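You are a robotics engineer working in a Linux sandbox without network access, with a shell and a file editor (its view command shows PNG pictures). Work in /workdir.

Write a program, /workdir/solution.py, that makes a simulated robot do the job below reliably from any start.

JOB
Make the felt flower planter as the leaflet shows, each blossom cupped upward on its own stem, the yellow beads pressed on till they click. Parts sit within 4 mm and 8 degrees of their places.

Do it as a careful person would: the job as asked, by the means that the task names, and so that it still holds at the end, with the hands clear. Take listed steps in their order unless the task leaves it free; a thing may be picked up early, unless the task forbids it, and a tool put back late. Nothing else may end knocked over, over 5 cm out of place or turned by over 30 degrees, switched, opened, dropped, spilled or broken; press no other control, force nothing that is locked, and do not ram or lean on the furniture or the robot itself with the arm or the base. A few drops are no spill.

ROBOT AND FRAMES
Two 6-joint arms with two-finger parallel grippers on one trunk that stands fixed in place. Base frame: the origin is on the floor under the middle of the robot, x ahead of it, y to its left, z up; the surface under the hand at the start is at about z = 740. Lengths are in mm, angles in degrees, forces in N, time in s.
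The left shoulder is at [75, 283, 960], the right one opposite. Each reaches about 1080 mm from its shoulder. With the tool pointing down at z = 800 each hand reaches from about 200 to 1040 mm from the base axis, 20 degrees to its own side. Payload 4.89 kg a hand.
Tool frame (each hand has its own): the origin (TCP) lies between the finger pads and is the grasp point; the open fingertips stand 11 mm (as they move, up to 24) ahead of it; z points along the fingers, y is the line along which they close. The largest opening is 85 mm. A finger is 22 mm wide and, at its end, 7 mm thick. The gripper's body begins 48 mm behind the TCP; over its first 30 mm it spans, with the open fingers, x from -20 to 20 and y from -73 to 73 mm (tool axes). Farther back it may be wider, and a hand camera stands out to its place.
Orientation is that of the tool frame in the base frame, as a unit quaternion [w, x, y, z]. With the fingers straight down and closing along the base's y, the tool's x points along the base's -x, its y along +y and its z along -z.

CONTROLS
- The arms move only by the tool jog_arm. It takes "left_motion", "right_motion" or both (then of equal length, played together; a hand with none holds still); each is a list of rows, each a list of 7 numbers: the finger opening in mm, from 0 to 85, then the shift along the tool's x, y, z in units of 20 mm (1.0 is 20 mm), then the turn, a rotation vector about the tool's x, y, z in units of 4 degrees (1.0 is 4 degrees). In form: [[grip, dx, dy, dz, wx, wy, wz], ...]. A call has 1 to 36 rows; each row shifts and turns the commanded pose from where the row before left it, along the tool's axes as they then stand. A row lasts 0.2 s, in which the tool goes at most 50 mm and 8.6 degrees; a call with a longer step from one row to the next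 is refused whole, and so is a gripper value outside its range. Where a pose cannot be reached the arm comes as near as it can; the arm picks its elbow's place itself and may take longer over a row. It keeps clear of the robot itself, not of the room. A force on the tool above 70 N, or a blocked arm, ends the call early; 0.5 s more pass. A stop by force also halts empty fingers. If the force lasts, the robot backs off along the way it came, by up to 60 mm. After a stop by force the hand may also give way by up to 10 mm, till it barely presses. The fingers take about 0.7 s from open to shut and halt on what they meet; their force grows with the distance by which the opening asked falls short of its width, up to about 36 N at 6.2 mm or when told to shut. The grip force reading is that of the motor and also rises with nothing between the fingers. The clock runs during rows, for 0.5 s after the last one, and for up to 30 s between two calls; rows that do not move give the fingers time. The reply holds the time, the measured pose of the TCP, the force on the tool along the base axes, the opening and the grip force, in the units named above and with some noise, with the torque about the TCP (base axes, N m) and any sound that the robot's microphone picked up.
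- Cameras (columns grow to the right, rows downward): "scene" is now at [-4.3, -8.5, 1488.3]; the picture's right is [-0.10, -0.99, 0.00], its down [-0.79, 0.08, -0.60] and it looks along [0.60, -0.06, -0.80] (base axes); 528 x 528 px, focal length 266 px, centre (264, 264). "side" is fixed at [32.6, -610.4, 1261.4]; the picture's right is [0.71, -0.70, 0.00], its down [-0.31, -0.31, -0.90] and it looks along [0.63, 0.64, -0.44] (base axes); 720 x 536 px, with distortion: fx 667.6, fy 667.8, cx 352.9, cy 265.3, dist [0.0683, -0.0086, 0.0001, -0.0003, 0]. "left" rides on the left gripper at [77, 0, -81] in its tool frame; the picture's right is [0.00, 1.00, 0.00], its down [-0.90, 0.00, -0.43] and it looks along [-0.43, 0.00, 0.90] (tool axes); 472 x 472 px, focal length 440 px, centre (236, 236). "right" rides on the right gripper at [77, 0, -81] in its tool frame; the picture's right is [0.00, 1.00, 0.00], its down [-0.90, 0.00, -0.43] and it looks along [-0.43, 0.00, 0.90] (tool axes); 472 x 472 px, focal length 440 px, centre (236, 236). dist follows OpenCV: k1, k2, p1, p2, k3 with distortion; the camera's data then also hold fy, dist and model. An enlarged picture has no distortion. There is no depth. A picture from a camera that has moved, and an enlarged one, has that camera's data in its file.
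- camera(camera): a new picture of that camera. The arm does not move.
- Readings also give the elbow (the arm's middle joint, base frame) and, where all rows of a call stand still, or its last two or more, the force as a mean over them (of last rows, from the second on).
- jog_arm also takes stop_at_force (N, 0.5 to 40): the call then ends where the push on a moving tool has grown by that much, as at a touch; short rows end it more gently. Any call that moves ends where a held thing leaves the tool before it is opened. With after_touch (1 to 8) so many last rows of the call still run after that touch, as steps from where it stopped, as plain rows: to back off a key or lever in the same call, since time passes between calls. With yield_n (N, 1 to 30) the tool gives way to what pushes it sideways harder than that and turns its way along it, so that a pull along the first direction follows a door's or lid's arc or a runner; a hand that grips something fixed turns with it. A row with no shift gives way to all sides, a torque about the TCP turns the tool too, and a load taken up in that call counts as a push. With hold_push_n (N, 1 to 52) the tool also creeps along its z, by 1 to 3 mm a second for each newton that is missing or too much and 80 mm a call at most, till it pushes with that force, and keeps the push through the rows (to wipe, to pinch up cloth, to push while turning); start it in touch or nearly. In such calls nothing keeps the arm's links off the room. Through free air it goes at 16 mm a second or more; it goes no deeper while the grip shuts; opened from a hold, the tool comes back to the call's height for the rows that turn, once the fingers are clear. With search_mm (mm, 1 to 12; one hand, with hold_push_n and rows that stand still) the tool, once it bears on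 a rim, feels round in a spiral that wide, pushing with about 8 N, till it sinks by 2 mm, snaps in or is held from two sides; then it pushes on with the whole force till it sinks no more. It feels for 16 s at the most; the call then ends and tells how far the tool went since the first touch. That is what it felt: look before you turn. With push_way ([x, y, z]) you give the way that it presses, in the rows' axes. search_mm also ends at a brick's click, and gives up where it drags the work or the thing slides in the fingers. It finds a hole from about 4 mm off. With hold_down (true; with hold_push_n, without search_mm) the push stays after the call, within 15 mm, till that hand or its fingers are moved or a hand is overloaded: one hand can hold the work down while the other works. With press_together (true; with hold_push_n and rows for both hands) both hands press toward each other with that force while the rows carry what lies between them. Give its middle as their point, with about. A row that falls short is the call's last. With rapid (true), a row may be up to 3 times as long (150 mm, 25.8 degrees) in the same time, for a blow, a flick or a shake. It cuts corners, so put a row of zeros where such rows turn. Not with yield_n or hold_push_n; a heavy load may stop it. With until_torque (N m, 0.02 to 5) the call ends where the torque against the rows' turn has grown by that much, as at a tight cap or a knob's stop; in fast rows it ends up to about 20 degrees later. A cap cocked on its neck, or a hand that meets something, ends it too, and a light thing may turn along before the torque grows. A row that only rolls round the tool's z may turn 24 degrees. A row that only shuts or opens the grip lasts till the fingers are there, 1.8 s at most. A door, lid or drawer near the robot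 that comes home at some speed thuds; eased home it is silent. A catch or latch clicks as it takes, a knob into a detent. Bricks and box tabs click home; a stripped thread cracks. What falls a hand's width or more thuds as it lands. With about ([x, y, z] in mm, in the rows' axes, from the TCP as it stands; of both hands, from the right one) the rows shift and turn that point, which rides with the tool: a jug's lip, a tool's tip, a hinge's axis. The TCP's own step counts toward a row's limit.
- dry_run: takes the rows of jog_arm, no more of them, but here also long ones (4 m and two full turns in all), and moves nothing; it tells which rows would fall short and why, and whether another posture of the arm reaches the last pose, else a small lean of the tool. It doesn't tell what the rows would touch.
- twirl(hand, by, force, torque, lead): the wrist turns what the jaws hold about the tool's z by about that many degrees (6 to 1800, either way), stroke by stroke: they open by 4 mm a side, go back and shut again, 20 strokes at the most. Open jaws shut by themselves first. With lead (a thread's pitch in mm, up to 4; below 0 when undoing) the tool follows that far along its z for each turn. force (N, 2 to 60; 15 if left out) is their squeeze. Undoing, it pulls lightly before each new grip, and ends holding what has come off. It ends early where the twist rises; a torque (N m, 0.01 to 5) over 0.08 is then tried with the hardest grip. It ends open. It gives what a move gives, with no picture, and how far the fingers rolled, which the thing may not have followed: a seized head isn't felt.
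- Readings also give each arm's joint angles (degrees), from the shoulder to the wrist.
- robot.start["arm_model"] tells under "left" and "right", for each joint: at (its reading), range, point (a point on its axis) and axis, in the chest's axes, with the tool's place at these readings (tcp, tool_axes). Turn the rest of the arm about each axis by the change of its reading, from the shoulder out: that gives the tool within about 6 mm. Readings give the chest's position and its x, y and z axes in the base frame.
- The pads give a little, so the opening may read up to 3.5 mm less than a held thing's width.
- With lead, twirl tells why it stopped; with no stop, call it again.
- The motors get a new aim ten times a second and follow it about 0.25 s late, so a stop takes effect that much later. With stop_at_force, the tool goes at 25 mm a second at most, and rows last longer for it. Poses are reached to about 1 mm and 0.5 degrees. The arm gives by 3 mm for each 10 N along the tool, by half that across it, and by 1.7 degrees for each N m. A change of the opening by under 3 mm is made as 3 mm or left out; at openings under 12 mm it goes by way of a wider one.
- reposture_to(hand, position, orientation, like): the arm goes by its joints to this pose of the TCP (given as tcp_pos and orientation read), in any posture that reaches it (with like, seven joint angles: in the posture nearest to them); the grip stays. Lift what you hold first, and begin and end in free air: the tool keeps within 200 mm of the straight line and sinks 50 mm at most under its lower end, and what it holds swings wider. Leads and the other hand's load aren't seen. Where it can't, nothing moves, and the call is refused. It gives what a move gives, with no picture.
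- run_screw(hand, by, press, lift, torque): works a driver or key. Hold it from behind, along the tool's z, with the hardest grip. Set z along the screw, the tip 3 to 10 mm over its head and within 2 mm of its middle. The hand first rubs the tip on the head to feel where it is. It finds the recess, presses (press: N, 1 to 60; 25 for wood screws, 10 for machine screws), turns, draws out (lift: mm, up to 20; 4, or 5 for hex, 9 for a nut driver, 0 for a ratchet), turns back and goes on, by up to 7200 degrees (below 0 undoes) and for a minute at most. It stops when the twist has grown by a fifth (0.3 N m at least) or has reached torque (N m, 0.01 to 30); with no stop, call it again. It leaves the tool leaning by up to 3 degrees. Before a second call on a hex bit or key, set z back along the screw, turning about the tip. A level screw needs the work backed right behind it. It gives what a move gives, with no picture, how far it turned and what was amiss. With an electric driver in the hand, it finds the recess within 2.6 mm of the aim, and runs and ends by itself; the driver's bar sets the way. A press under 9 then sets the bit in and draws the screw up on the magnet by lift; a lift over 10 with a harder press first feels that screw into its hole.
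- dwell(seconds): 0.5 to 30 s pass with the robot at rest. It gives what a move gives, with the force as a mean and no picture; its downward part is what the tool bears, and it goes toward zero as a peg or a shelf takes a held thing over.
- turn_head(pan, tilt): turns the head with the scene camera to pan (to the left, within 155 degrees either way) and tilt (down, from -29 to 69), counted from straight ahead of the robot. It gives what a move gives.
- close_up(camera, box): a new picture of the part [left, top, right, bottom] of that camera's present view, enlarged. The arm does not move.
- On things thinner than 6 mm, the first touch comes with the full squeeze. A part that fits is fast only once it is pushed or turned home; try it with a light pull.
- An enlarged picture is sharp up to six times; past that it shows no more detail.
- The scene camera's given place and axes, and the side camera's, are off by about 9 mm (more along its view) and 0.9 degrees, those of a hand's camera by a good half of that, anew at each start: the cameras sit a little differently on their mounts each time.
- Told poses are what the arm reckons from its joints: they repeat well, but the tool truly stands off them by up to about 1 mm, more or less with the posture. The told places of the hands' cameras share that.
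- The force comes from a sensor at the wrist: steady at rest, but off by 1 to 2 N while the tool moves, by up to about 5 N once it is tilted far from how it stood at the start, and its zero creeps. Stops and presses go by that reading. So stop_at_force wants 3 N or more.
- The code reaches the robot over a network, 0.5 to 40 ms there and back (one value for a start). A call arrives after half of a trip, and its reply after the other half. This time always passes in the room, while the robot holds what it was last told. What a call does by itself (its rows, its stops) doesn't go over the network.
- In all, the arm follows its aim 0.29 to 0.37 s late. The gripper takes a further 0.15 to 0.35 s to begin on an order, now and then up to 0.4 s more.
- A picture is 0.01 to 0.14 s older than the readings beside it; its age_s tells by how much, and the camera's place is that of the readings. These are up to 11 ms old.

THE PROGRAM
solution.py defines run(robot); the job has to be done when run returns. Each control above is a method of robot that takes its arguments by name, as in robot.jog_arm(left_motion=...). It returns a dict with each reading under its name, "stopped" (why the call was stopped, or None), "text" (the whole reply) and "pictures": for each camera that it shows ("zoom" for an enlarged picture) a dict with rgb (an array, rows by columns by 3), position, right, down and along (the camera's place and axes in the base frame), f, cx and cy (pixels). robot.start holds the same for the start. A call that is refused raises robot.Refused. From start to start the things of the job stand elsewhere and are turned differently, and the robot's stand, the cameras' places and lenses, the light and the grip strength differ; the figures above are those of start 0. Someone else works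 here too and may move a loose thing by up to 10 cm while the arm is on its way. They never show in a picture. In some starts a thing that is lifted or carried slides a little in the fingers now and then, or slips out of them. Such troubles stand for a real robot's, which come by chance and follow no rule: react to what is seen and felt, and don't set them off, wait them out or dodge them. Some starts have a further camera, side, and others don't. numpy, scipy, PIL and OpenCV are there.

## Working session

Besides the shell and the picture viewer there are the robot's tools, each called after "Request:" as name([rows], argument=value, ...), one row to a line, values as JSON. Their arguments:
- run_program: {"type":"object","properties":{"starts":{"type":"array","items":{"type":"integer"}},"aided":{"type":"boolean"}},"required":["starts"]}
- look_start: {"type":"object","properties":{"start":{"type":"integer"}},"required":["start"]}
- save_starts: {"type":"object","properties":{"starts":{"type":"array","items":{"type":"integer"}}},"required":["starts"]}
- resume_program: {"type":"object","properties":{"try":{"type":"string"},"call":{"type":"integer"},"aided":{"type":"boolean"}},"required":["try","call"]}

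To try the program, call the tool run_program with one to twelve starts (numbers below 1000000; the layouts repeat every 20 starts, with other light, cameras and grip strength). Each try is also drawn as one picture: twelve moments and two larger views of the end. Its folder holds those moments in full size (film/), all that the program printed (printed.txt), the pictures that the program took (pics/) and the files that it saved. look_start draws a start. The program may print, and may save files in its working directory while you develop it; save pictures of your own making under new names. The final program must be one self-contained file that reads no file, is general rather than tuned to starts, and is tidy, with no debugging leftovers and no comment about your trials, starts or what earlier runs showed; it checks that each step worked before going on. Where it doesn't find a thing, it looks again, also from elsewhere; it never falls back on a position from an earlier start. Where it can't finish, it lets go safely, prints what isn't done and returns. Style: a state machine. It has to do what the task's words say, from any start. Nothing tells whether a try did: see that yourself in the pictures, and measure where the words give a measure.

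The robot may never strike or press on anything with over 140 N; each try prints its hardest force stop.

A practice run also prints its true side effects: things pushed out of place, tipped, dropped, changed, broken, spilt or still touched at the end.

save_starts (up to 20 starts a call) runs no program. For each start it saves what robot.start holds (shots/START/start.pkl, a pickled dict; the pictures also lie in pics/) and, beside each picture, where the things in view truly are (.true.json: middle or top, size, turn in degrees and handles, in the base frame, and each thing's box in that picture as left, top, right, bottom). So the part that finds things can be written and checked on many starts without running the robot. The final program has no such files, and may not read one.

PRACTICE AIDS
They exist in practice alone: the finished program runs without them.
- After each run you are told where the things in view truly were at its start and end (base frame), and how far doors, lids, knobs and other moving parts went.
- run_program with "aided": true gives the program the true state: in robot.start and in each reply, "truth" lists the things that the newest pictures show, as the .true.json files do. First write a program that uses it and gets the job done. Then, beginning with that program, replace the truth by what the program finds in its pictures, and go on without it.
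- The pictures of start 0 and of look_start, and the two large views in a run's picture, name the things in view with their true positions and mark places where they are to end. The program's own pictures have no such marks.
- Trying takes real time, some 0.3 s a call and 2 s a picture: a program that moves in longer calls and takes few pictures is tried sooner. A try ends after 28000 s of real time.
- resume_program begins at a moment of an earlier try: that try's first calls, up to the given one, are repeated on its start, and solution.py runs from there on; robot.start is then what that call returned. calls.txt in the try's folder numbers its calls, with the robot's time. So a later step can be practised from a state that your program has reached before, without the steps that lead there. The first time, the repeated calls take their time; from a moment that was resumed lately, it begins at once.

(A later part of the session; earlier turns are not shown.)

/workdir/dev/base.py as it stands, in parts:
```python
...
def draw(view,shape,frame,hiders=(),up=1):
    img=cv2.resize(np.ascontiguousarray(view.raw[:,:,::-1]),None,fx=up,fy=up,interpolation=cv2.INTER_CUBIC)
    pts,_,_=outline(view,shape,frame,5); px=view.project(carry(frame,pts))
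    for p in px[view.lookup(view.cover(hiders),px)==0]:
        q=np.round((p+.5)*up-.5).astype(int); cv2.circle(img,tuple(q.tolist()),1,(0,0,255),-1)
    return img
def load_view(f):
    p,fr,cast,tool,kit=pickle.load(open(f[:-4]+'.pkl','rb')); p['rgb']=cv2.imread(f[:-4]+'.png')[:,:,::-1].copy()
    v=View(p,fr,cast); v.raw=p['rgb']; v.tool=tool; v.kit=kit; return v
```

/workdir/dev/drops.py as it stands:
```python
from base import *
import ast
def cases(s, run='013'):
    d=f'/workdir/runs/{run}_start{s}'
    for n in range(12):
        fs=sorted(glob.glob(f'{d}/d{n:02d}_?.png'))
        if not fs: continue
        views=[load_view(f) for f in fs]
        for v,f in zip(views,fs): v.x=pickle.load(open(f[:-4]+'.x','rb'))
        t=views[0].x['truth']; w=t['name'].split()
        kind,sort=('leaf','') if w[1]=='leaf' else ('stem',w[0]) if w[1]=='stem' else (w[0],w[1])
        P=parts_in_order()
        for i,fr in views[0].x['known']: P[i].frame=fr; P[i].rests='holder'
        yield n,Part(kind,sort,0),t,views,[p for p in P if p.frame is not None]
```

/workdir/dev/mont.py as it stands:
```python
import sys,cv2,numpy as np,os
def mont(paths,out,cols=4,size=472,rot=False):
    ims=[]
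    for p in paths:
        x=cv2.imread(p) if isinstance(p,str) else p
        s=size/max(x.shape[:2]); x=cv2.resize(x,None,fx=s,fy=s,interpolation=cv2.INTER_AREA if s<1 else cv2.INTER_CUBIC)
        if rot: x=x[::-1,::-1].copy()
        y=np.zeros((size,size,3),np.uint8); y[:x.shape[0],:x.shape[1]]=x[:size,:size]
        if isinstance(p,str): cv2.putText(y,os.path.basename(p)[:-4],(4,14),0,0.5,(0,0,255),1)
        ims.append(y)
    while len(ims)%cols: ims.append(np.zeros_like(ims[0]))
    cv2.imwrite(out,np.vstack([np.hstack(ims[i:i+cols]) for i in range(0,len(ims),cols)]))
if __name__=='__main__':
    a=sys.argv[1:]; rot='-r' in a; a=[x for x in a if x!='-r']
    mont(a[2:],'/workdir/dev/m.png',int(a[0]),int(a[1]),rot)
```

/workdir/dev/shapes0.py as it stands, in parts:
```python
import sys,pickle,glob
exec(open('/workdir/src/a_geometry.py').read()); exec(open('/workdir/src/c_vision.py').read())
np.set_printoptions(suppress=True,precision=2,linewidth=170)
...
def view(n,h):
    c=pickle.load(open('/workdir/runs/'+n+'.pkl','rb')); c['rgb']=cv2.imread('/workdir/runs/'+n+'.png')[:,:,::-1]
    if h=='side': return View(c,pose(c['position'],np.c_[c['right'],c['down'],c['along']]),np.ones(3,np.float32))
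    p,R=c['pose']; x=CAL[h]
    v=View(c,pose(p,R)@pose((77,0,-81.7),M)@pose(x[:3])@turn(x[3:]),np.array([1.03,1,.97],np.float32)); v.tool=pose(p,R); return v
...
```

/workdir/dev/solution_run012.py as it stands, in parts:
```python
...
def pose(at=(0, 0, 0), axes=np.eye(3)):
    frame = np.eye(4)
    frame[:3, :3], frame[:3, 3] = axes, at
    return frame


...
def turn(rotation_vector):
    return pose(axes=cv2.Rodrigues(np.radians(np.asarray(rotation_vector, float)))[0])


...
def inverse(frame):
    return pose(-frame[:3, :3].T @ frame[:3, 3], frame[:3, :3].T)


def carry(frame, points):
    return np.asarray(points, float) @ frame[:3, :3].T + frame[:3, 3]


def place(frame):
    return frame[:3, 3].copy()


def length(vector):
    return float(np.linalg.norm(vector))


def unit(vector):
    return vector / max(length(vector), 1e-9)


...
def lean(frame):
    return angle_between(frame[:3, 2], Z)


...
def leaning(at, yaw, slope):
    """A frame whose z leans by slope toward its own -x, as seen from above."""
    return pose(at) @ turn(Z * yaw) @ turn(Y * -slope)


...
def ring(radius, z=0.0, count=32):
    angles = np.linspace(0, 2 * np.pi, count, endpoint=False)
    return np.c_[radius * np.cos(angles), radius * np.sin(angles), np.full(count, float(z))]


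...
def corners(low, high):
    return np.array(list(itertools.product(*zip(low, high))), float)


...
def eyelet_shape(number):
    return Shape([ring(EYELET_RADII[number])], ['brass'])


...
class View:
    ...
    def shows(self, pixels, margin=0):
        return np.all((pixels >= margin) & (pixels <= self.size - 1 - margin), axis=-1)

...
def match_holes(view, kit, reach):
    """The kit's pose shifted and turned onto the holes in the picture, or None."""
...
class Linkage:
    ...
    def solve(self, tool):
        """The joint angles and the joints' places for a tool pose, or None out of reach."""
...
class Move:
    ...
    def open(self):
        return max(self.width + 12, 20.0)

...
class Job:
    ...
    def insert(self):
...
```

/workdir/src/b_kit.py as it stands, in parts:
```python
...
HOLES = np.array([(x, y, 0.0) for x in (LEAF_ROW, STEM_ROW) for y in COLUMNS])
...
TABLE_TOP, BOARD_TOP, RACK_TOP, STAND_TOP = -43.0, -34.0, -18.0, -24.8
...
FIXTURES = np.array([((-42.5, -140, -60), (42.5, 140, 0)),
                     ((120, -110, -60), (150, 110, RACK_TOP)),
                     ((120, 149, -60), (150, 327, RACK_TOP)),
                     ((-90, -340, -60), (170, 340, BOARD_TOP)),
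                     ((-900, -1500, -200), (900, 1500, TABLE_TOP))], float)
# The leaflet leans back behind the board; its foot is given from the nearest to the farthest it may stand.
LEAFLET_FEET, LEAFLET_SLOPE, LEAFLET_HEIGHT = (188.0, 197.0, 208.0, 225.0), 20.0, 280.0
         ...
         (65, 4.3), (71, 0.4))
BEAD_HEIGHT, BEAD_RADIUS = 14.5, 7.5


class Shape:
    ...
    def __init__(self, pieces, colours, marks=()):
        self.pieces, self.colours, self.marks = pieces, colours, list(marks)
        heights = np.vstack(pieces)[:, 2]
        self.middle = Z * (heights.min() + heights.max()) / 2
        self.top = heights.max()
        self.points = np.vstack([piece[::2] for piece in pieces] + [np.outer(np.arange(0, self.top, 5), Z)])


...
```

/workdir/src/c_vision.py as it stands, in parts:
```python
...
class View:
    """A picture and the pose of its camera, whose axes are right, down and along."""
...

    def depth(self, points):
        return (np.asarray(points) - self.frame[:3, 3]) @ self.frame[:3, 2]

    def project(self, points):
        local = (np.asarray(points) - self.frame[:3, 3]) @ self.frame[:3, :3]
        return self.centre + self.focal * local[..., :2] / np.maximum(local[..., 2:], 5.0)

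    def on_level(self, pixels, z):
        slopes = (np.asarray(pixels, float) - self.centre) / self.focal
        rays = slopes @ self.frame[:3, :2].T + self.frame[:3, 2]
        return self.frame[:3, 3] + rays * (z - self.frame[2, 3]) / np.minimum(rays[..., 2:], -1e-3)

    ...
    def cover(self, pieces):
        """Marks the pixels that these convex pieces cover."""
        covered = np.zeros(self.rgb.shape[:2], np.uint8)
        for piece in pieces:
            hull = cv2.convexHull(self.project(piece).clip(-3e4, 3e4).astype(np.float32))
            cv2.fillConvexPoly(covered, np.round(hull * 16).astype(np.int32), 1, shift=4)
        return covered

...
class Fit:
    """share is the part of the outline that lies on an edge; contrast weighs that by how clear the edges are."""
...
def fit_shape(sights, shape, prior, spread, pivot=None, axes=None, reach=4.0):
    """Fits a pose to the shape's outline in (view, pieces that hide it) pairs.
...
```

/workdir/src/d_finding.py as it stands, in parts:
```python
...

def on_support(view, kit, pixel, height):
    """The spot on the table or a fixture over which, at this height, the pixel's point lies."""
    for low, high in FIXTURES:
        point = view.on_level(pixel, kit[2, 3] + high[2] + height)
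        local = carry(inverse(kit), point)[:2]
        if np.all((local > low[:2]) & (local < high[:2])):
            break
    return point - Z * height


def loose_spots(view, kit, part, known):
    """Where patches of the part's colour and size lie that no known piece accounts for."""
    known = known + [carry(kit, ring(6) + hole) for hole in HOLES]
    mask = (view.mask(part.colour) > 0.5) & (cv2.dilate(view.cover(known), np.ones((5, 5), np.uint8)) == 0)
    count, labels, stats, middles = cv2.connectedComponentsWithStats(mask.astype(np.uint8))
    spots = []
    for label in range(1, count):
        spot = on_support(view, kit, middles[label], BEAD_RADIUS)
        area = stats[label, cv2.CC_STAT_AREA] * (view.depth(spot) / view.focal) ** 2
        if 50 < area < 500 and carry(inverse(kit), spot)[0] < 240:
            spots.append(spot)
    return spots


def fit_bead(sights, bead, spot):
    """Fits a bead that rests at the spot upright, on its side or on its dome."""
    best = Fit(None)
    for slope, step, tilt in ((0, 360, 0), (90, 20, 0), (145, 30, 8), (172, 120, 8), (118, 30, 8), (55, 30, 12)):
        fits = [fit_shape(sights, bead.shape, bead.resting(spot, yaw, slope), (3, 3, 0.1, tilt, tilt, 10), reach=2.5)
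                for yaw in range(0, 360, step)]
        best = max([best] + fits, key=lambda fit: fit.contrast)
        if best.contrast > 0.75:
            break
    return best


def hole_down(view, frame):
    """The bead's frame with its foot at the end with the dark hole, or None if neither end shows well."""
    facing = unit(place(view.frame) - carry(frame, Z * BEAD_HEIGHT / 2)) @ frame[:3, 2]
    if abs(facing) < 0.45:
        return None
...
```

View /workdir/dev/m.png

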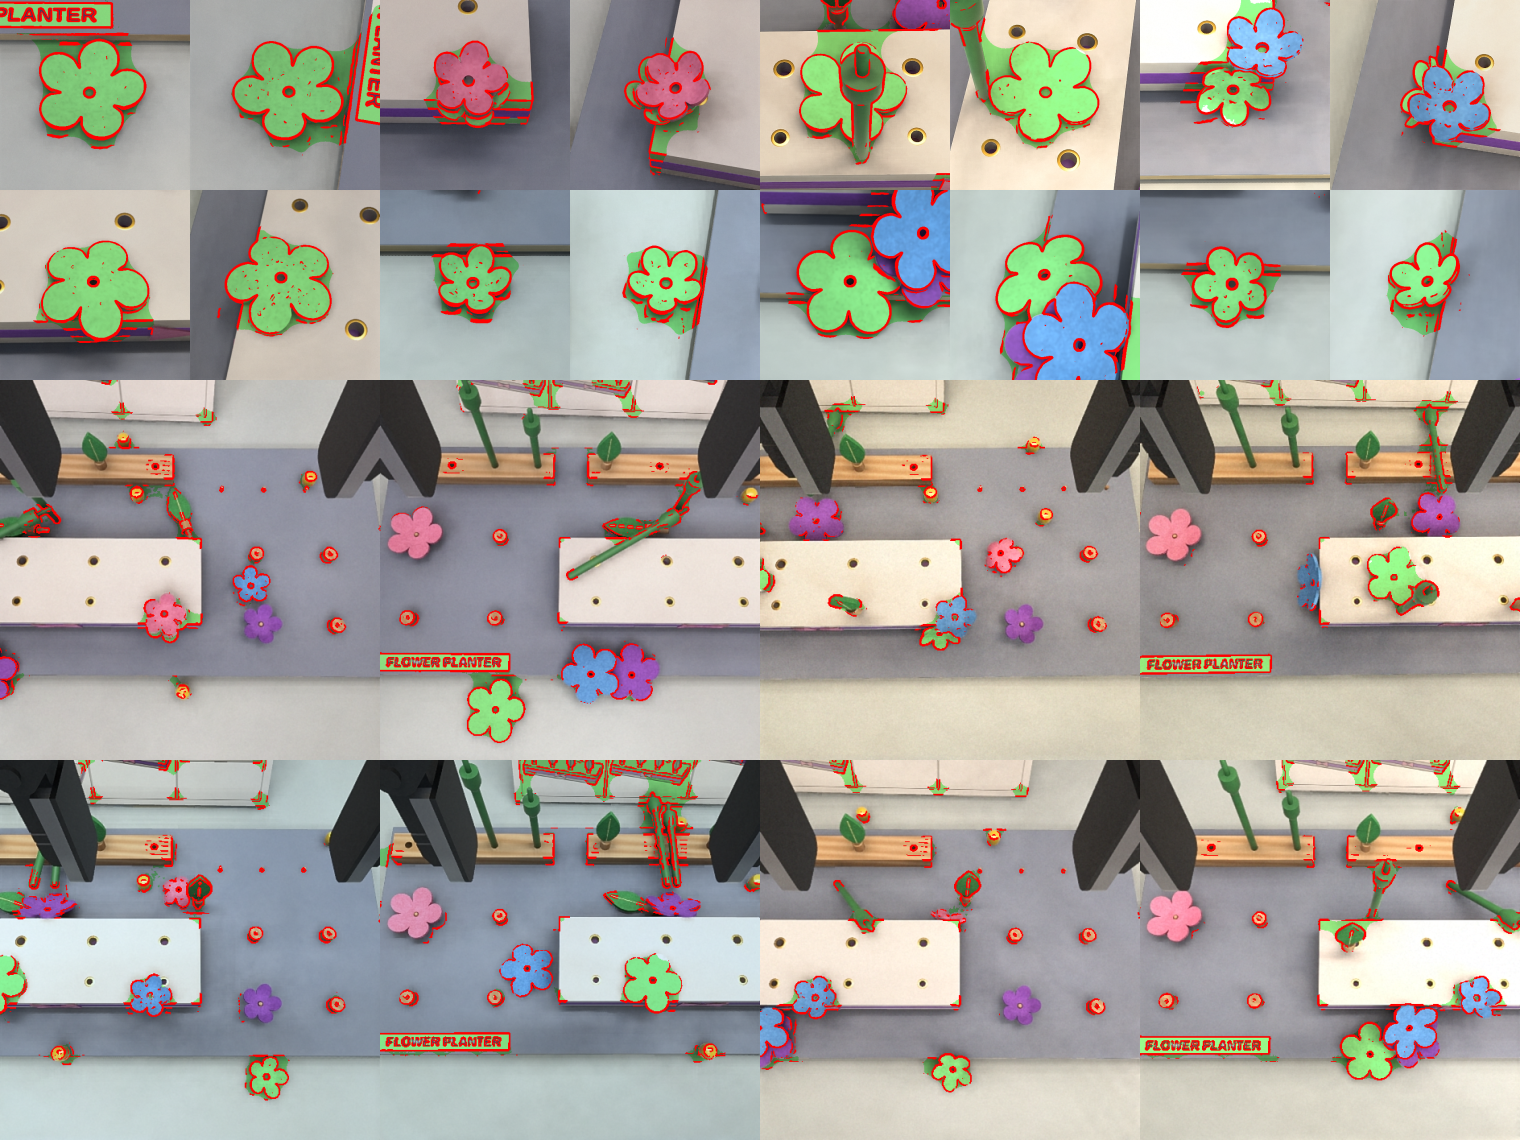

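```bash
cd /workdir && python3 - <<'E'
import sys; sys.path.insert(0,'dev')
from base import *
for s in (2,7,13,15):
    v=load_view(f'runs/013_start{s}/s1.png'); k=380/472
    px={2:((510,654),(510,671)),7:((1272-760,657),(1272-760,673)),13:((510,1034-380),(510,1051-380)),15:((1273-760,1037-380),(1273-760,1054-380))}[s]
    for u,w in px:
        p=np.array([471-(u-380)/k,471-(w-380)/k]); print(s,carry(inverse(v.kit),v.on_level(p,v.kit[2,3]+BOARD_TOP)))
E
python3 - <<'E'
import re
p='/workdir/src/d_finding.py'
s=open(p).read()
i=s.index('def on_support')
s=s[:i]+'''def on_support(view, kit, pixel, height):
    """The spot on the table or a fixture over which, at this height, the pixel's point lies."""
    for low, high in FIXTURES:
        point = view.on_level(pixel, kit[2, 3] + high[2] + height)
        local = carry(inverse(kit), point)[:2]
        if np.all((local > low[:2]) & (local < high[:2])):
            break
    return point - Z * height


def height_over_fixtures(kit, points):
    local = carry(inverse(kit), points)
    over = np.all((local[:, None, :2] > FIXTURES[:, 0, :2]) & (local[:, None, :2] < FIXTURES[:, 1, :2]), axis=2)
    return float((local[:, 2] - FIXTURES[over.argmax(1), 1, 2]).min())


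def disc(size):
    return cv2.getStructuringElement(cv2.MORPH_ELLIPSE, (int(size) | 1,) * 2)


def within_curves(view, scale, ignored):
    """Marks what lies among curved edges. White felt shows on the pale planter and table by no more than these."""
    down, right = np.gradient(cv2.GaussianBlur(np.sqrt(view.rgb.mean(2) + 10), (0, 0), max(0.35 * scale, 0.6)))
    slope, doubled = np.hypot(down, right) * scale, 2 * np.arctan2(down, right)
    edges = (slope - cv2.blur(slope, (int(6 * scale),) * 2) > max(0.025, 2.5 * np.median(slope))) & ~ignored
    total, cos, sin = (cv2.GaussianBlur(np.float32(edges * factor), (0, 0), 6 * scale)
                       for factor in (1, np.cos(doubled), np.sin(doubled)))
    curved = np.uint8(edges & (np.hypot(cos, sin) < 0.8 * total))
    return cv2.morphologyEx(curved, cv2.MORPH_CLOSE, disc(24 * scale)) > 0


def loose_patches(view, kit, part, others, hand):
    """Patches of the part's colour and size that nothing known accounts for, as (spot, pixels) pairs."""
    scale = view.focal / view.depth(view.on_level(view.centre, kit[2, 3]))
    white = part.colour == 'white'
    known = hand + [piece for other in others if white or other.colour == part.colour for piece in other.pieces()]
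    if white or part.kind == 'bead':
        known += [carry(kit, points) for points in [corners(*LABEL)] + [ring(6) + hole for hole in HOLES]]
    ignored = cv2.dilate(view.cover(known), disc(4 * scale)) > 0
    mask = (view.mask(part.colour) > 0.4) & ~ignored & (within_curves(view, scale, ignored) if white else True)
    mask = cv2.morphologyEx(np.uint8(mask), cv2.MORPH_OPEN, disc((9 if white else 5 if part.blossom else 2) * scale))
    count, labels = cv2.connectedComponents(cv2.dilate(mask, disc(2 * scale if part.colour != 'green' else 14 * scale)))
    patches = []
    for label in range(1, count):
        patch = (labels == label) & (mask > 0)
        spot = on_support(view, kit, np.argwhere(patch).mean(0)[::-1], BEAD_RADIUS)
        area = patch.sum() * (view.depth(spot) / view.focal) ** 2
        if 0.15 < area / FACE_AREAS[part.kind] < 3 and carry(inverse(kit), spot)[0] < 240:
            patches.append((spot, patch))
    return patches


class Sighting:
    """A view with a part's patch in it, and the pieces that may hide the part."""

    COARSE = 4

    def __init__(self, view, patch, hiders):
        self.view, self.hiders = view, hiders
        self.ray = unit(view.on_level(np.argwhere(patch).mean(0)[::-1], 0) - place(view.frame))
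        self.coarse = view.thinned(self.COARSE)
        self.patch = patch[::self.COARSE, ::self.COARSE]
        self.ground = ~self.patch & (self.coarse.cover(hiders) == 0)

    def overlap(self, pieces):
        covered = self.coarse.cover(pieces) > 0
        return (covered & self.patch).sum() / (self.patch.sum() + (covered & self.ground).sum() + 1)


def crossing(sightings):
    """The point nearest to the rays through the patches' middles."""
    across = [np.eye(3) - np.outer(each.ray, each.ray) for each in sightings]
    return np.linalg.solve(sum(across), sum(plane @ place(each.view.frame) for plane, each in zip(across, sightings)))


def match_patches(sightings, part, random):
    """The poses in which the part covers its patches best, found by random steps that get shorter."""
    pieces = [piece for piece, colour in zip(part.shape.pieces, part.shape.colours) if colour == part.colour]
    pivot, middle = np.vstack(pieces).mean(0) * (part.kind != 'stem') + part.shape.middle * (part.kind == 'stem'), crossing(sightings)

    def worth(frame):
        placed = [carry(frame, piece - pivot) for piece in pieces]
        return sum(each.overlap(placed) for each in sightings)

    def climb(frame):
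        best = worth(frame)
        for size in np.geomspace(4, 0.6, 160):
            trial = pose(random.normal(0, size, 3)) @ frame @ turn(random.normal(0, size * 150 / part.shape.size, 3))
            best, frame = max((best, frame), (worth(trial), trial), key=lambda pair: pair[0])
        return frame

    starts = [pose(middle, axes) for axes in Rotation.random(900, random).as_matrix()]
    found = sorted(map(climb, sorted(starts, key=worth)[-7:]), key=worth)[-3:]
    return [frame @ turn(X * flip) @ pose(-pivot) for frame in found for flip in (0, 180)]


def fit_loose(sightings, part, random):
    """Fits a leaf, stem or blossom that may lie any way round."""
    sights = [(each.view, each.hiders) for each in sightings]
    priors = match_patches(sightings, part, random)
    if part.colour == 'white':
        priors += [leaning(crossing(sightings), yaw, slope) @ pose(-part.shape.middle)
                   for slope in (0, 180) for yaw in range(0, 72, 18)]
    best = Fit(None)
    for prior in priors:
        fit = fit_shape(sights, part.shape, prior, (3, 3, 3, 8, 8, 8), reach=5)
        best = max(best, fit, key=lambda each: each.share)
    return best if best.frame is None else fit_shape(sights, part.shape, best.frame, (3, 3, 3, 8, 8, 8), reach=2)


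'''+s[s.index('def fit_bead'):]
open(p,'w').write(s)
p='/workdir/src/b_kit.py'
s=open(p).read()
s=s.replace('''# The leaflet leans back''','''LABEL = (-88, -58, BOARD_TOP), (-68, 58, BOARD_TOP)
# The leaflet leans back''')
s=s.replace('''BEAD_HEIGHT, BEAD_RADIUS = 14.5, 7.5
''','''BEAD_HEIGHT, BEAD_RADIUS = 14.5, 7.5
FACE_AREAS = {'leaf': 750, 'stem': 1100, 'large': 2050, 'small': 930, 'bead': 200}
''')
s=s.replace('''        self.top = heights.max()
''','''        self.top, self.size = heights.max(), np.ptp(np.vstack(pieces), axis=0).max()
''')
open(p,'w').write(s)
p='/workdir/src/c_vision.py'
s=open(p).read()
s=s.replace('''    def depth(self, points):''','''    def thinned(self, step):
        """The view with only every so many pixels."""
        cx, cy = self.centre / step + 0.5
        return View({'rgb': self.rgb[::step, ::step], 'f': self.focal / step, 'cx': cx, 'cy': cy}, self.frame, self.cast)

    def depth(self, points):''')
open(p,'w').write(s)
E
cat > dev/s10.py <<'E'
from drops import *
from mont import mont
ims=[]
for s in map(int,sys.argv[1:]):
    for n,part,t,views,known in cases(s):
        t0=time.time(); c=np.array(t['centre']); S=[]
        for v in views:
            ps=loose_patches(v,v.kit,part,known,v.x['hiders'])
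            if ps:
                sp,patch=min(ps,key=lambda p:np.linalg.norm(np.argwhere(p[1])[:,::-1]-v.project(c),axis=1).min())
                tops=[carry(v.kit,corners((*lo[:2],hi[2]),hi)) for lo,hi in FIXTURES[:3] if v.kit[2,3]+hi[2]>c[2]]
                S.append(Sighting(v,patch,v.x['hiders']+tops+[p for q in known for p in q.pieces()]))
        if len(S)<2: print(s,n,t['name'],'few views',len(S)); continue
        f=fit_loose(S,part,np.random.default_rng(0))
        if f.frame is None: print(s,n,'none'); continue
        print(s,n,t['name'][:14].ljust(14),len(S),f'share {f.share:.2f} c {f.contrast:.2f} n {f.count}','tilt',round(lean(f.frame)),t['tilt'],'err',(carry(f.frame,part.shape.middle)-c).round(1),'x',round(length(crossing(S)-c)),f'{time.time()-t0:.0f}s',flush=True)
        ims.append(draw(S[0].view,part.shape,f.frame))
mont(ims,f'm{sys.argv[1]}.png',10,150,True)
E
cd dev; (python3 s10.py 2 7 > o1.txt & python3 s10.py 13 15 > o2.txt; wait); cat o1.txt o2.txt
```

```text
2 [-68.27 189.66 -34.  ]
2 [-84.68 188.82 -34.  ]
7 [-71.92 188.69 -34.  ]
7 [-87.33 188.2  -34.  ]
13 [-69.92 189.17 -34.  ]
13 [-86.31 188.43 -34.  ]
15 [-70.28 186.23 -34.  ]
15 [-86.58 185.5  -34.  ]
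2 0 large white bl 3 share 0.82 c 0.80 n 1321 tilt 0 0 err [1.9 2.1 1. ] x 7 8s
2 1 large blue blo 3 share 0.77 c 0.77 n 1302 tilt 169 169 err [2.  1.9 0.6] x 4 5s
2 2 long stem      3 share 0.82 c 0.81 n 1138 tilt 90 90 err [ 0.7 -1.1  1.1] x 24 3s
2 3 large purple b 3 share 0.66 c 0.66 n 1300 tilt 166 166 err [0.5 1.5 0.1] x 3 4s
2 4 felt leaf      3 share 0.73 c 0.69 n 874 tilt 95 95 err [ 0.9 -1.1  0.7] x 15 3s
2 5 short stem     3 share 0.76 c 0.74 n 857 tilt 90 0 err [-29.2  35.7 -14.4] x 42 3s
2 6 small pink blo 3 share 0.85 c 0.85 n 910 tilt 16 17 err [-0.7  0.7  0.5] x 3 4s
2 7 small white bl 3 share 0.34 c 0.23 n 784 tilt 94 0 err [  1.7 -20.9 -13.5] x 23 7s
2 8 felt leaf      3 share 0.91 c 0.90 n 911 tilt 95 95 err [-0.4 -0.9  0.8] x 10 3s
2 9 small blue blo 3 share 0.76 c 0.74 n 903 tilt 0 0 err [-2.7 -0.9  0. ] x 4 4s
7 0 large blue blo 3 share 0.73 c 0.72 n 762 tilt 65 64 err [ 0.3  0.6 -0.3] x 1 4s
7 1 felt leaf      3 share 0.76 c 0.75 n 514 tilt 0 0 err [-0.7 -0.4  1. ] x 13 2s
7 2 large white bl 3 share 0.84 c 0.77 n 1333 tilt 0 0 err [0.3 1.7 1.2] x 8 8s
7 3 short stem     3 share 0.77 c 0.77 n 473 tilt 0 0 err [-0.7 -0.2  1.2] x 27 3s
7 4 large purple b 3 share 0.75 c 0.74 n 1230 tilt 162 162 err [0.2 1.4 1.1] x 3 4s
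7 5 long stem      3 share 0.90 c 0.90 n 1095 tilt 105 106 err [ 0.5 -0.7  0.1] x 6 3s
7 6 felt leaf      3 share 0.88 c 0.87 n 517 tilt 0 0 err [-0.3 -0.2  1.4] x 13 2s
7 7 small white bl 2 share 0.61 c 0.44 n 284 tilt 135 66 err [10.9 10.5 -1.6] x 3 5s
7 8 small blue blo 3 share 0.81 c 0.81 n 907 tilt 0 0 err [0.5 0.3 0.3] x 2 4s
7 9 small pink blo 3 share 0.87 c 0.85 n 861 tilt 158 157 err [ 0.4 -0.8  2.7] x 2 4s
13 0 large blue blo 3 share 0.80 c 0.79 n 1219 tilt 180 180 err [ 0.1 -1.7  0.7] x 2 4s
13 1 felt leaf      3 share 0.62 c 0.61 n 927 tilt 94 95 err [0.4 0.  1.1] x 23 3s
13 2 large white bl 3 share 0.70 c 0.65 n 1300 tilt 178 180 err [-1.8  0.4  1.6] x 6 8s
13 3 long stem      3 share 0.85 c 0.84 n 1118 tilt 102 102 err [ 1.4 -0.3  2.4] x 10 3s
13 4 large purple b 3 share 0.85 c 0.84 n 973 tilt 41 42 err [1.  1.  1.6] x 3 4s
13 5 short stem     3 share 0.58 c 0.57 n 862 tilt 102 90 err [ 4.2 14.5  3.3] x 11 3s
13 6 small blue blo 3 share 0.90 c 0.90 n 907 tilt 0 0 err [0.1 1.6 0.5] x 3 4s
13 7 small pink blo 3 share 0.81 c 0.79 n 878 tilt 180 180 err [ 1.1 -0.4  2.4] x 2 4s
13 8 felt leaf      3 share 0.73 c 0.73 n 523 tilt 0 0 err [ 0.6 -0.2  1.7] x 13 2s
13 9 small white bl 3 share 0.86 c 0.83 n 907 tilt 1 0 err [0.9 1.  1.3] x 3 7s
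15 0 felt leaf      3 share 0.50 c 0.48 n 518 tilt 1 0 err [ 0.3 -1.3  2.2] x 19 2s
15 1 large white bl 3 share 0.55 c 0.52 n 1307 tilt 167 166 err [0.6 2.3 0.9] x 4 8s
15 2 long stem      3 share 0.29 c 0.27 n 620 tilt 0 0 err [0.8 0.2 8.3] x 40 3s
15 3 large blue blo 3 share 0.63 c 0.63 n 1129 tilt 36 36 err [1.2 1.1 1.9] x 3 4s
15 4 large purple b 2 share 0.19 c 0.18 n 530 tilt 102 16 err [-15.3  -2.8  -6.2] x 16 3s
15 5 small blue blo 3 share 0.54 c 0.54 n 912 tilt 1 0 err [0.1 1.1 0.9] x 3 4s
15 6 short stem     3 share 0.71 c 0.70 n 529 tilt 61 61 err [-0.7 -0.5  0.7] x 8 3s
15 7 small pink blo 2 share 0.61 c 0.58 n 459 tilt 61 60 err [-1.7  1.5  2.3] x 3 3s
15 8 small white bl 3 share 0.58 c 0.54 n 901 tilt 22 25 err [-0.3  1.7  1.4] x 4 7s
15 9 felt leaf      3 share 0.67 c 0.66 n 517 tilt 0 0 err [-0.5 -0.7 -1.1] x 12 2s
```

```bash
cd /workdir && grep -h mount runs/012_start*/log.txt runs/013_start*/log.txt | cut -c1-170; head -32 runs/013_start15/log.txt | cut -c1-150; python3 dev/mont.py -r 5 300 runs/013_start15/0{01,02,03,04,05,06,07,08,09,10}_calibrate_view.png
```

```text
   24.8    mount [-1.83 -2.65  6.93] [-0.    0.72  0.18] kit [ 604.83 -100.11  782.09] -0.04849847432851163 rms 0.10011391036575996 [5, 6, 4, 4, 6]
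   47.8    mount [ 4.32  1.84 -7.64] [-0.11 -0.26 -0.8 ] kit [605.04 -99.92 783.31] 0.526858188710533 rms 0.17450827780892939 [2, 5, 3, 4, 5]
   24.5    mount [-1.93  2.97 10.87] [-0.57 -0.1   0.09] kit [ 655.05 -149.85  783.41] -0.016471109875927436 rms 0.22724915766239026 [1, 6, 4, 4, 5]
   47.8    mount [0.4  0.02 0.83] [-0.06 -0.42  0.21] kit [ 654.71 -149.4   782.57] -0.0031001839012959925 rms 0.20919042193680987 [3, 6, 3, 4, 5]
   24.2    mount [-2.54  0.01 -5.4 ] [ 0.46 -0.14  0.54] kit [ 555.07 -149.82  782.93] -0.17779339835220945 rms 0.11198953389484102 [2, 6, 4, 4, 5]
   47.5    mount [0.41 2.02 3.56] [ 0.52  0.11 -0.16] kit [ 555.27 -149.95  783.33] -0.035033469705489824 rms 0.05376416423044629 [8, 6, 4, 4, 6]
   24.9    mount [  1.78  -1.52 -11.11] [ 0.34 -0.15  0.32] kit [654.02   0.86 783.3 ] 0.05931471482431344 rms 0.1826119039014868 [7, 6, 4, 4, 6]
   48.3    mount [-5.   -3.68 -1.76] [-0.5  -0.17  0.51] kit [655.64   0.67 783.49] 0.26345392709842314 rms 0.13782158962085952 [8, 6, 4, 4, 6]
   24.5    mount [  9.12  -3.15 -10.72] [-0.79 -0.23 -0.16] kit [ 605.69 -100.33  783.49] 0.11643718634195024 rms 0.25184171249602766 [7, 5, 3, 4, 6]
   47.8    mount [ 0.1  -1.26  1.85] [-0.36 -0.11  0.5 ] kit [ 605.03 -100.24  782.75] -0.08455241032701387 rms 0.21466161598620345 [1, 6, 3, 4, 5]
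   25.0    mount [-1.67  2.65  0.9 ] [-0.27 -0.02  0.08] kit [655.06   0.34 782.99] 0.037208056097789495 rms 0.13369368576669494 [6, 6, 4, 4, 6]
   65.9    mount [ -2.48  -0.24 -12.42] [ 0.   -0.04 -0.93] kit [654.97   0.22 782.74] 0.4153526034820343 rms 0.12317811030049475 [0, 3, 4, 2, 3]
   25.1    mount [ 2.71 -1.86 -3.99] [-0.12  0.29  0.33] kit [605.17  49.19 782.7 ] -0.22391361625249157 rms 0.13611883635939157 [8, 6, 4, 4, 6]
   47.5    mount [-0.41 -1.84  2.09] [-0.37 -0.05 -0.26] kit [604.86  49.94 783.03] 0.18794313397948498 rms 0.10136255891827219 [8, 6, 4, 4, 6]
   25.5    mount [ 2.7  -3.44 -9.77] [ 0.35 -0.54  0.33] kit [555.03  -0.1  783.63] 0.01586045144637405 rms 0.27205499028236596 [8, 6, 4, 4, 6]
   48.7    mount [ 4.4  -1.54  2.16] [0.07 0.17 0.46] kit [555.82   0.58 783.86] 0.05862328203817728 rms 0.106560057223067 [8, 6, 4, 4, 6]
    0.0 FIND_KIT  cpu 1
    3.0       r 11  [ 419.6 -540.   999.7] yaw -0.0 tilt 0.3 open 85.0 gf 0.0 F [0.2, 0.2, -0.1] 
    4.9       l 6  [419.9 540.  999.9] yaw 0.0 tilt 0.3 open 85.0 gf 0.0 F [0.5, -0.2, 0.3] 
    4.9 CALIBRATE  cpu 1
   10.7       r 16  [610.  -10.8 971.7] yaw 0.1 tilt 0.0 open 85.0 gf 0.1 F [-0.1, -0.5, -0.4] 
   14.3       r 12  [651.4 -52.8 872.6] yaw 84.9 tilt 0.2 open 85.0 gf 0.1 F [-0.1, 0.0, 0.1] 
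   18.5       r 15  [685.7 -68.2 866.3] yaw -0.1 tilt 25.2 open 85.0 gf 0.1 F [-0.5, 1.3, -0.7] 
   20.9       r 7  [613.   71.7 864.8] yaw 0.0 tilt 21.8 open 85.0 gf 0.1 F [-0.8, -1.7, -0.2] 
   25.0       r 15  [651.4  57.1 872. ] yaw -84.9 tilt 0.1 open 85.0 gf 0.1 F [-0.4, -0.1, -0.4] 
   25.0    mount [-1.67  2.65  0.9 ] [-0.27 -0.02  0.08] kit [655.06   0.34 782.99] 0.037208056097789495 rms 0.13369368576669494 [6, 6, 4, 4, 6]
   25.0 CALIBRATE  cpu 4
   29.9       r 18  [ 418.9 -540.2  998.6] yaw 0.0 tilt 0.4 open 85.0 gf 0.1 F [-0.5, 0.4, -0.4] 
   33.8       l 16  [603.2   0.3 971.6] yaw -0.0 tilt 0.1 open 85.0 gf 0.1 F [0.3, 0.3, -0.4] 
   37.3       l 12  [655.8 -52.7 872.8] yaw 84.9 tilt 0.3 open 85.0 gf 0.0 F [0.5, 0.0, 0.3] 
   41.6       l 15  [689.7 -68.2 866.3] yaw 0.4 tilt 25.0 open 85.0 gf 0.1 F [-0.2, -0.6, 0.7] 
   44.0       l 7  [619.1  72.8 864.3] yaw -0.2 tilt 22.3 open 85.0 gf 0.1 F [0.9, -0.2, -0.1] 
   48.0       l 15  [656.3  57.  872.5] yaw -85.1 tilt 0.1 open 85.0 gf 0.1 F [0.3, 0.0, 0.2] 
   48.0    !!! Trouble('the left camera does not see the holes well')
   48.0 RECOVER  cpu 6
   48.0 CALIBRATE  cpu 6
   51.6       l 12  [603.4   0.  971.6] yaw -0.1 tilt 0.1 open 85.0 gf 0.1 F [0.6, -0.3, 0.1] 
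   55.2       l 12  [655.5 -52.9 872.6] yaw 84.8 tilt 0.1 open 85.0 gf 0.0 F [-0.2, -0.1, 0.0] 
   59.4       l 15  [689.1 -67.5 865.9] yaw -0.1 tilt 25.0 open 85.0 gf 0.0 F [-0.1, -0.2, 0.8] 
   61.8       l 7  [618.7  71.6 864.3] yaw 0.1 tilt 22.0 open 85.0 gf 0.0 F [0.9, -0.3, -0.4] 
   65.9       l 15  [656.2  56.8 872.5] yaw -84.8 tilt 0.2 open 85.0 gf 0.1 F [-0.1, 0.0, 0.5] 
   65.9    mount [ -2.48  -0.24 -12.42] [ 0.   -0.04 -0.93] kit [654.97   0.22 782.74] 0.4153526034820343 rms 0.12317811030049475 [0, 3, 4, 2, 3]
   65.9 LOCATE leaf of flower 4 cpu 9
   68.3       l 6  [789.7  -89.57 859.35] yaw -90.0 tilt 0.2 open 20.3 gf 0.0 F [0.2, 0.5, 0.4] 
   68.3    fit 016_locate share 0.56 n 157 d [-0.96 -1.18  0.01] rot [0.21 0.3  0.29] at [789.38 -90.91 793.5 ]
   68.3 PICK leaf of flower 4 cpu 9
   71.5       l 12 {'stop_at_force': 4.0} [789.19 -90.97 804.35] yaw -89.5 tilt 0.2 open 20.3 gf 0.0 F [0.2, -0.6, 0.5] 
   73.0       l 1  [789.29 -90.97 804.35] yaw -89.5 tilt 0.0 open 2.3 gf 29.4 F [0.2, -0.3, 1.0] 
```

View /workdir/dev/m.png

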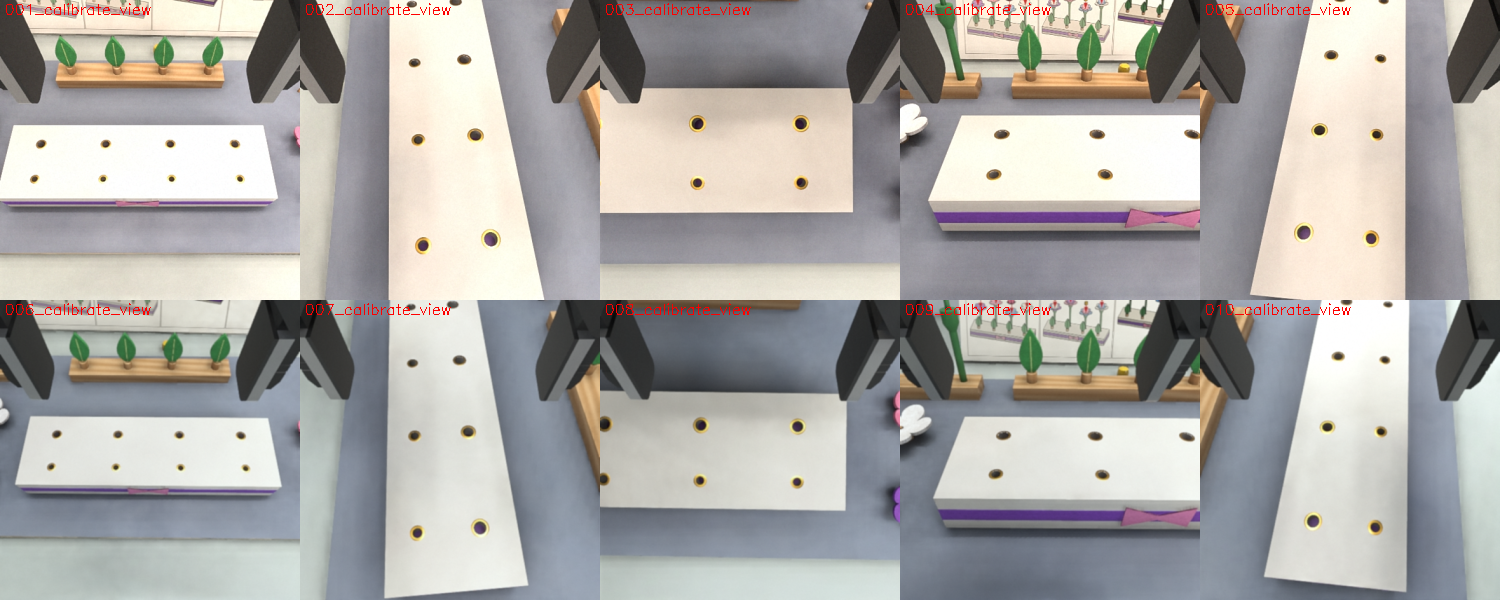

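```bash
cd /workdir/dev && cat > s11.py <<'E'
from base import *
for run,rng in (('013_start15',range(6,11)),('013_start13',range(6,11)),('012_start11',range(1,6))):
  print(run)
  for k in rng:
    v=load_view(f'/workdir/runs/{run}/{k:03d}_calibrate_view.png')
    m=match_holes(v,v.kit,50); out=[]
    for number,hole in enumerate(HOLES):
        prior=m@pose(hole)
        if v.shows(v.project(carry(prior,ring(8)))).all():
            f=fit_shape([(v,[])],eyelet_shape(number),prior,(4,4,6,0,0,0),reach=5)
            out.append(f'{f.share:.2f}/{f.count}/{place(f.frame)[2]-m[2,3]:.0f}')
    print(' ',k,*out)
E
python3 s11.py; python3 - <<'E'
import cv2,numpy as np
a=cv2.imread('/workdir/runs/013_start15/006_calibrate_view.png'); b=cv2.imread('/workdir/runs/013_start15/009_calibrate_view.png')
cv2.imwrite('/workdir/dev/m.png',np.hstack([cv2.resize(x,None,fx=5,fy=5,interpolation=cv2.INTER_NEAREST) for x in (a[190:280,160:300],b[180:270,175:330])]))
E
```

```text
013_start15
  6 0.44/22/-3 0.25/22/1 0.27/22/2 0.34/22/-3 0.33/25/-4 0.35/25/-2 0.35/25/-2 0.40/25/-4
  7 0.38/27/-3 0.38/32/-2 0.78/37/-19 0.42/31/-4 0.64/36/-12 0.80/46/-11
  8 0.62/33/-14 0.47/34/-7 0.97/39/-19 0.98/40/-14
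  9 0.43/31/-4 0.40/31/-2 0.44/31/-3 0.41/32/-2
  10 0.90/37/-20 0.44/32/-2 0.38/26/-3 0.81/46/-12 0.87/36/-12 0.43/31/-4
013_start13
  6 0.50/23/-2 0.30/23/-1 0.28/22/1 0.38/23/-1 0.45/25/-2 0.35/25/-2 0.30/25/-1 0.33/25/-1
  7 0.54/26/-3 0.61/31/-7 0.81/41/-4 0.66/30/-7 0.85/38/-6 0.62/43/-23
  8 0.87/35/-3 0.63/34/-6 0.74/40/-11 0.78/43/-1 0.35/42/-2
  9 0.73/32/-8 0.71/32/-8 0.85/31/-8 0.84/31/-8
  10 0.87/40/-8 0.86/31/-7 0.50/26/-2 0.40/46/-8 0.83/39/1 0.64/31/-4
012_start11
  1 0.42/23/2 0.60/23/0 0.47/23/-0 0.31/23/2 0.52/25/-0 0.46/25/-1 0.51/25/-1 0.51/25/1
  2 0.84/26/-4 0.80/33/-1 0.77/44/3 0.80/31/-4 0.87/40/2 0.71/46/-20
  3 0.93/37/4 0.94/36/2 0.99/45/7 0.97/45/7
  4 0.80/33/-5 0.77/33/-4 0.92/32/-5 0.87/32/-5
  5 0.77/42/1 0.90/33/-0 0.69/26/-2 0.69/45/-21 0.52/37/-7 0.71/32/-1
```

View /workdir/dev/m.png

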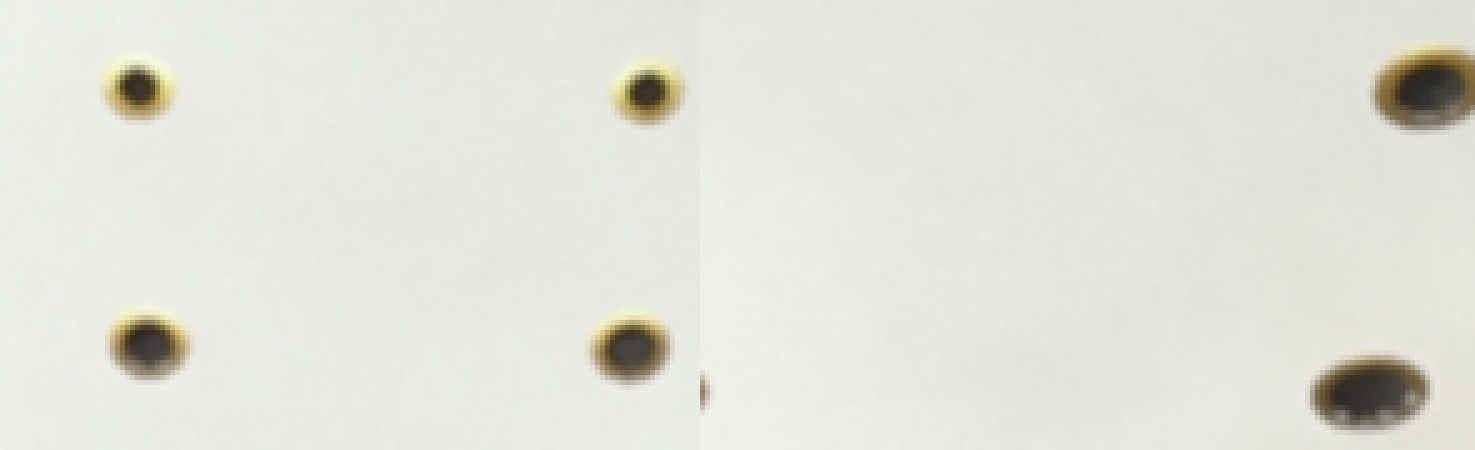

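```bash
cd /workdir && for s in 1 5 9; do awk '/VERIFY/{k=$3" "$4} /_verify/{sub(/.*share/,""); sub(/ at .*/,""); printf "%-14s %s\n",k,$0}' runs/012_start$s/log.txt; done | sort -k2,2 -k1,1 | tr -s ' ' | cut -c1-90 | paste - - | column -t -s$'\t'; for k in locate aim press; do echo $k; grep -h "_$k" runs/012_start{1,5,9}/log.txt | awk '{print $5}' | sort | head -22 | tr '\n' ' '; echo; done
```

```text
locate
0.55 0.57 0.60 0.60 0.61 0.62 0.62 0.62 0.65 0.67 0.70 0.71 0.72 0.72 0.74 0.75 0.75 0.76 0.78 0.78 0.78 0.81 
aim
0.46 0.63 0.64 0.64 0.65 0.65 0.69 0.70 0.71 0.73 0.74 0.75 0.75 0.75 0.75 0.75 0.75 0.75 0.76 0.76 0.77 0.77 
press
0.82 0.84 0.88 0.90 0.92 0.93 0.93 0.95 0.95 0.96 0.96 0.96 bash: column: command not found
```

```bash
cd /workdir && for s in 1 5 9; do awk '/VERIFY/{k=$3" "$4} /_verify/{sub(/.*share/,""); sub(/ at .*/,""); printf "%-14s %s\n",k,$0}' runs/012_start$s/log.txt; done | sed -E 's/([0-9]\.[0-9])[0-9]( |\])/\1\2/g; s/ n [0-9]+//' | sort | tr -s ' ' | paste - - ; for s in 1 5 9; do awk '/LOCATE|AIM/{k=$2" "$3" "$4} /_(locate|aim) /{ if ($5<0.72) print k,$3,$5,$7}' runs/012_start$s/log.txt; done | grep -v leaf
```

```text
bead of 0.8 d [ 1.7 1.9 -1.9] rot [ 3.8 -2.2 0.9]	bead of 0.8 d [ 2.1 2.4 -3. ] rot [ 4.3 -4.0 0.0]
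bead of 0.8 d [ 2.3 0.4 -0.6] rot [ 0.5 -3.3 0.1]	bead of 0.9 d [ 0.0 -0.1 1.7] rot [ 0.3 -0.2 -0.0]
bead of 0.9 d [ 0.1 -0.3 1.7] rot [-0.1 -0.1 0.8]	bead of 0.9 d [ 0.6 -0.2 0.7] rot [ 0.6 0.1 -0.0]
bead of 0.9 d [-0.1 -0.0 1.7] rot [ 0.0 -0.1 1.0]	bead of 0.9 d [-0.2 -0.1 1.9 ] rot [-0.0 -0.2 0.3]
bead of 0.9 d [-0.6 0.3 1.3] rot [ 0.1 0.3 -0.4]	bead of 0.9 d [0.0 0.3 0.8] rot [ 1.3 -0.3 0.4]
bead of 0.9 d [0.1 0.2 1.6] rot [-0.2 -0.3 0.2]	bead of 0.9 d [0.6 0.2 0.0] rot [ 1.0 -1.3 0.2]
large blue 0.9 d [ 0.0 -0.2 0.6] rot [ 0.0 -0.1 -0.0]	large blue 0.9 d [-0.0 -0.3 0.5] rot [ 0.0 -0.1 0. ]
large blue 0.9 d [0.0 0.5 0.3] rot [ 0.1 -0.1 -0.0]	large pink 0.9 d [0.4 0.1 0.3] rot [ 0.2 -0.0 0.0]
large pink 0.9 d [0.6 0.0 0.5] rot [-0.2 -0.1 -0.0]	large pink 0.9 d [0.8 0.1 0.8 ] rot [ 0.0 0.0 -0.0]
large purple 0.9 d [ 0.3 0.1 -0.1] rot [ 0.1 -0.0 0.0]	large purple 0.9 d [ 2.0 -0.5 0.5] rot [0.0 0.1 0.0]
large purple 0.9 d [0.5 0.3 0.6] rot [-0.1 -0.2 0.0]	large white 0.8 d [-0.3 -0.8 0.1] rot [ 0.0 -0.0 -0.1]
large white 0.9 d [ 0.6 -0.0 0.4] rot [ 0.1 -0.0 -0.0]	large white 0.9 d [-0.5 -0.6 0.7] rot [-0.1 0.0 -0.1 ]
leaf of 0.9 d [ 0.0 -0.0 -0.7 ] rot [ 0.3 -0.1 -1.7]	leaf of 0.9 d [ 0.0 -0.4 0.0] rot [-0.0 0.2 0.9]
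leaf of 0.9 d [ 0.1 0.0 -0.8] rot [ 0.2 -0.0 -0. ]	leaf of 0.9 d [ 0.1 -0.2 -0.6] rot [-0.3 0.4 -0.9]
leaf of 0.9 d [ 0.2 0.0 -0.6] rot [ 0.1 -0.1 0.1]	leaf of 0.9 d [ 0.3 0.0 -0.6] rot [-0.2 0.2 -0.2]
leaf of 0.9 d [ 0.3 -0.4 0.3] rot [-0.0 0.3 1.8]	leaf of 0.9 d [ 0.6 -0.2 -0.4] rot [0.0 0.2 1.2]
leaf of 0.9 d [ 0.7 -0.1 0.1] rot [ 0.5 0. -0.8]	leaf of 0.9 d [-0.2 0.0 -0.7] rot [ 0.2 -0.0 0.9]
leaf of 0.9 d [-0.5 -0.2 -0.2] rot [ 0.4 -0.2 -1.0]	leaf of 0.9 d [-0.5 -0.4 -0.3] rot [0.0 0.3 1.3]
long stem 0.8 d [ 0.1 -0.1 0.8] rot [ 0.1 -0.2 -2.3 ]	long stem 0.8 d [ 0.4 -0.3 0.8 ] rot [-0.1 0.1 -1.7]
long stem 0.8 d [0.0 0.0 0.5] rot [ 0.0 -0.0 -0.4 ]	long stem 0.8 d [0.1 0.1 0.7] rot [0. 0.2 1.0]
long stem 0.9 d [-0.3 -0.4 0.4] rot [0.0 0.1 2.8 ]	long stem 0.9 d [0.2 0.5 0.3 ] rot [0.2 0.3 0.8]
short stem 0.8 d [ 0.2 -0.2 1.3] rot [-0.2 -0.1 1.2]	short stem 0.8 d [ 1.0 -0.9 1.1] rot [-0.5 0.4 -2.2]
short stem 0.8 d [-0.0 -0.6 0.8] rot [-0.2 -0.1 1.5]	short stem 0.8 d [0.2 0.0 0.8] rot [ 0.0 -0.0 -1.8]
short stem 0.8 d [0.2 0.1 0.7] rot [ 0.1 -0.1 -0.9]	short stem 0.8 d [0.2 0.1 1.0] rot [ 0.2 -0.2 -1.0]
small blue 0.9 d [ 0.5 -0.2 0.2] rot [ 0.5 -0.6 -0.0]	small blue 0.9 d [-0.3 -0.1 -0.2] rot [0.3 1.1 0.3]
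small blue 0.9 d [0.1 0.1 0.3] rot [0.3 0.9 0.5 ]	small pink 0.9 d [ 0.4 -0.4 0.9] rot [ 0.1 -0.1 -0.5]
small pink 0.9 d [-0.0 -0.8 0.1] rot [ 0.5 -0.1 0.3]	small pink 0.9 d [-0.2 -0.3 0.6] rot [ 0.0 0.5 -0.1]
small purple 0.9 d [ 0.1 -0.3 -0.1] rot [-0.0 0.0 0.5]	small purple 0.9 d [ 0.5 0.3 -0.0] rot [-0.0 -0.2 -0.4]
small purple 0.9 d [-0.1 -0.0 0.5] rot [0.4 0.9 0.2 ]	small white 0.8 d [ 0.4 -0.6 -0.9] rot [ 2.3 1.4 -0.4]
small white 0.8 d [-0.4 -0.1 -0.8] rot [2.0 1.7 0.7]	small white 0.8 d [-0.4 -0.5 -0.9] rot [2.5 1.6 0.4]
LOCATE short stem 041_locate 0.62 209
LOCATE short stem 045_locate 0.71 206
AIM long stem 050_aim 0.70 153
AIM short stem 050_aim 0.69 225
AIM large purple 063_aim 0.64 129
AIM large blue 067_aim 0.71 127
```

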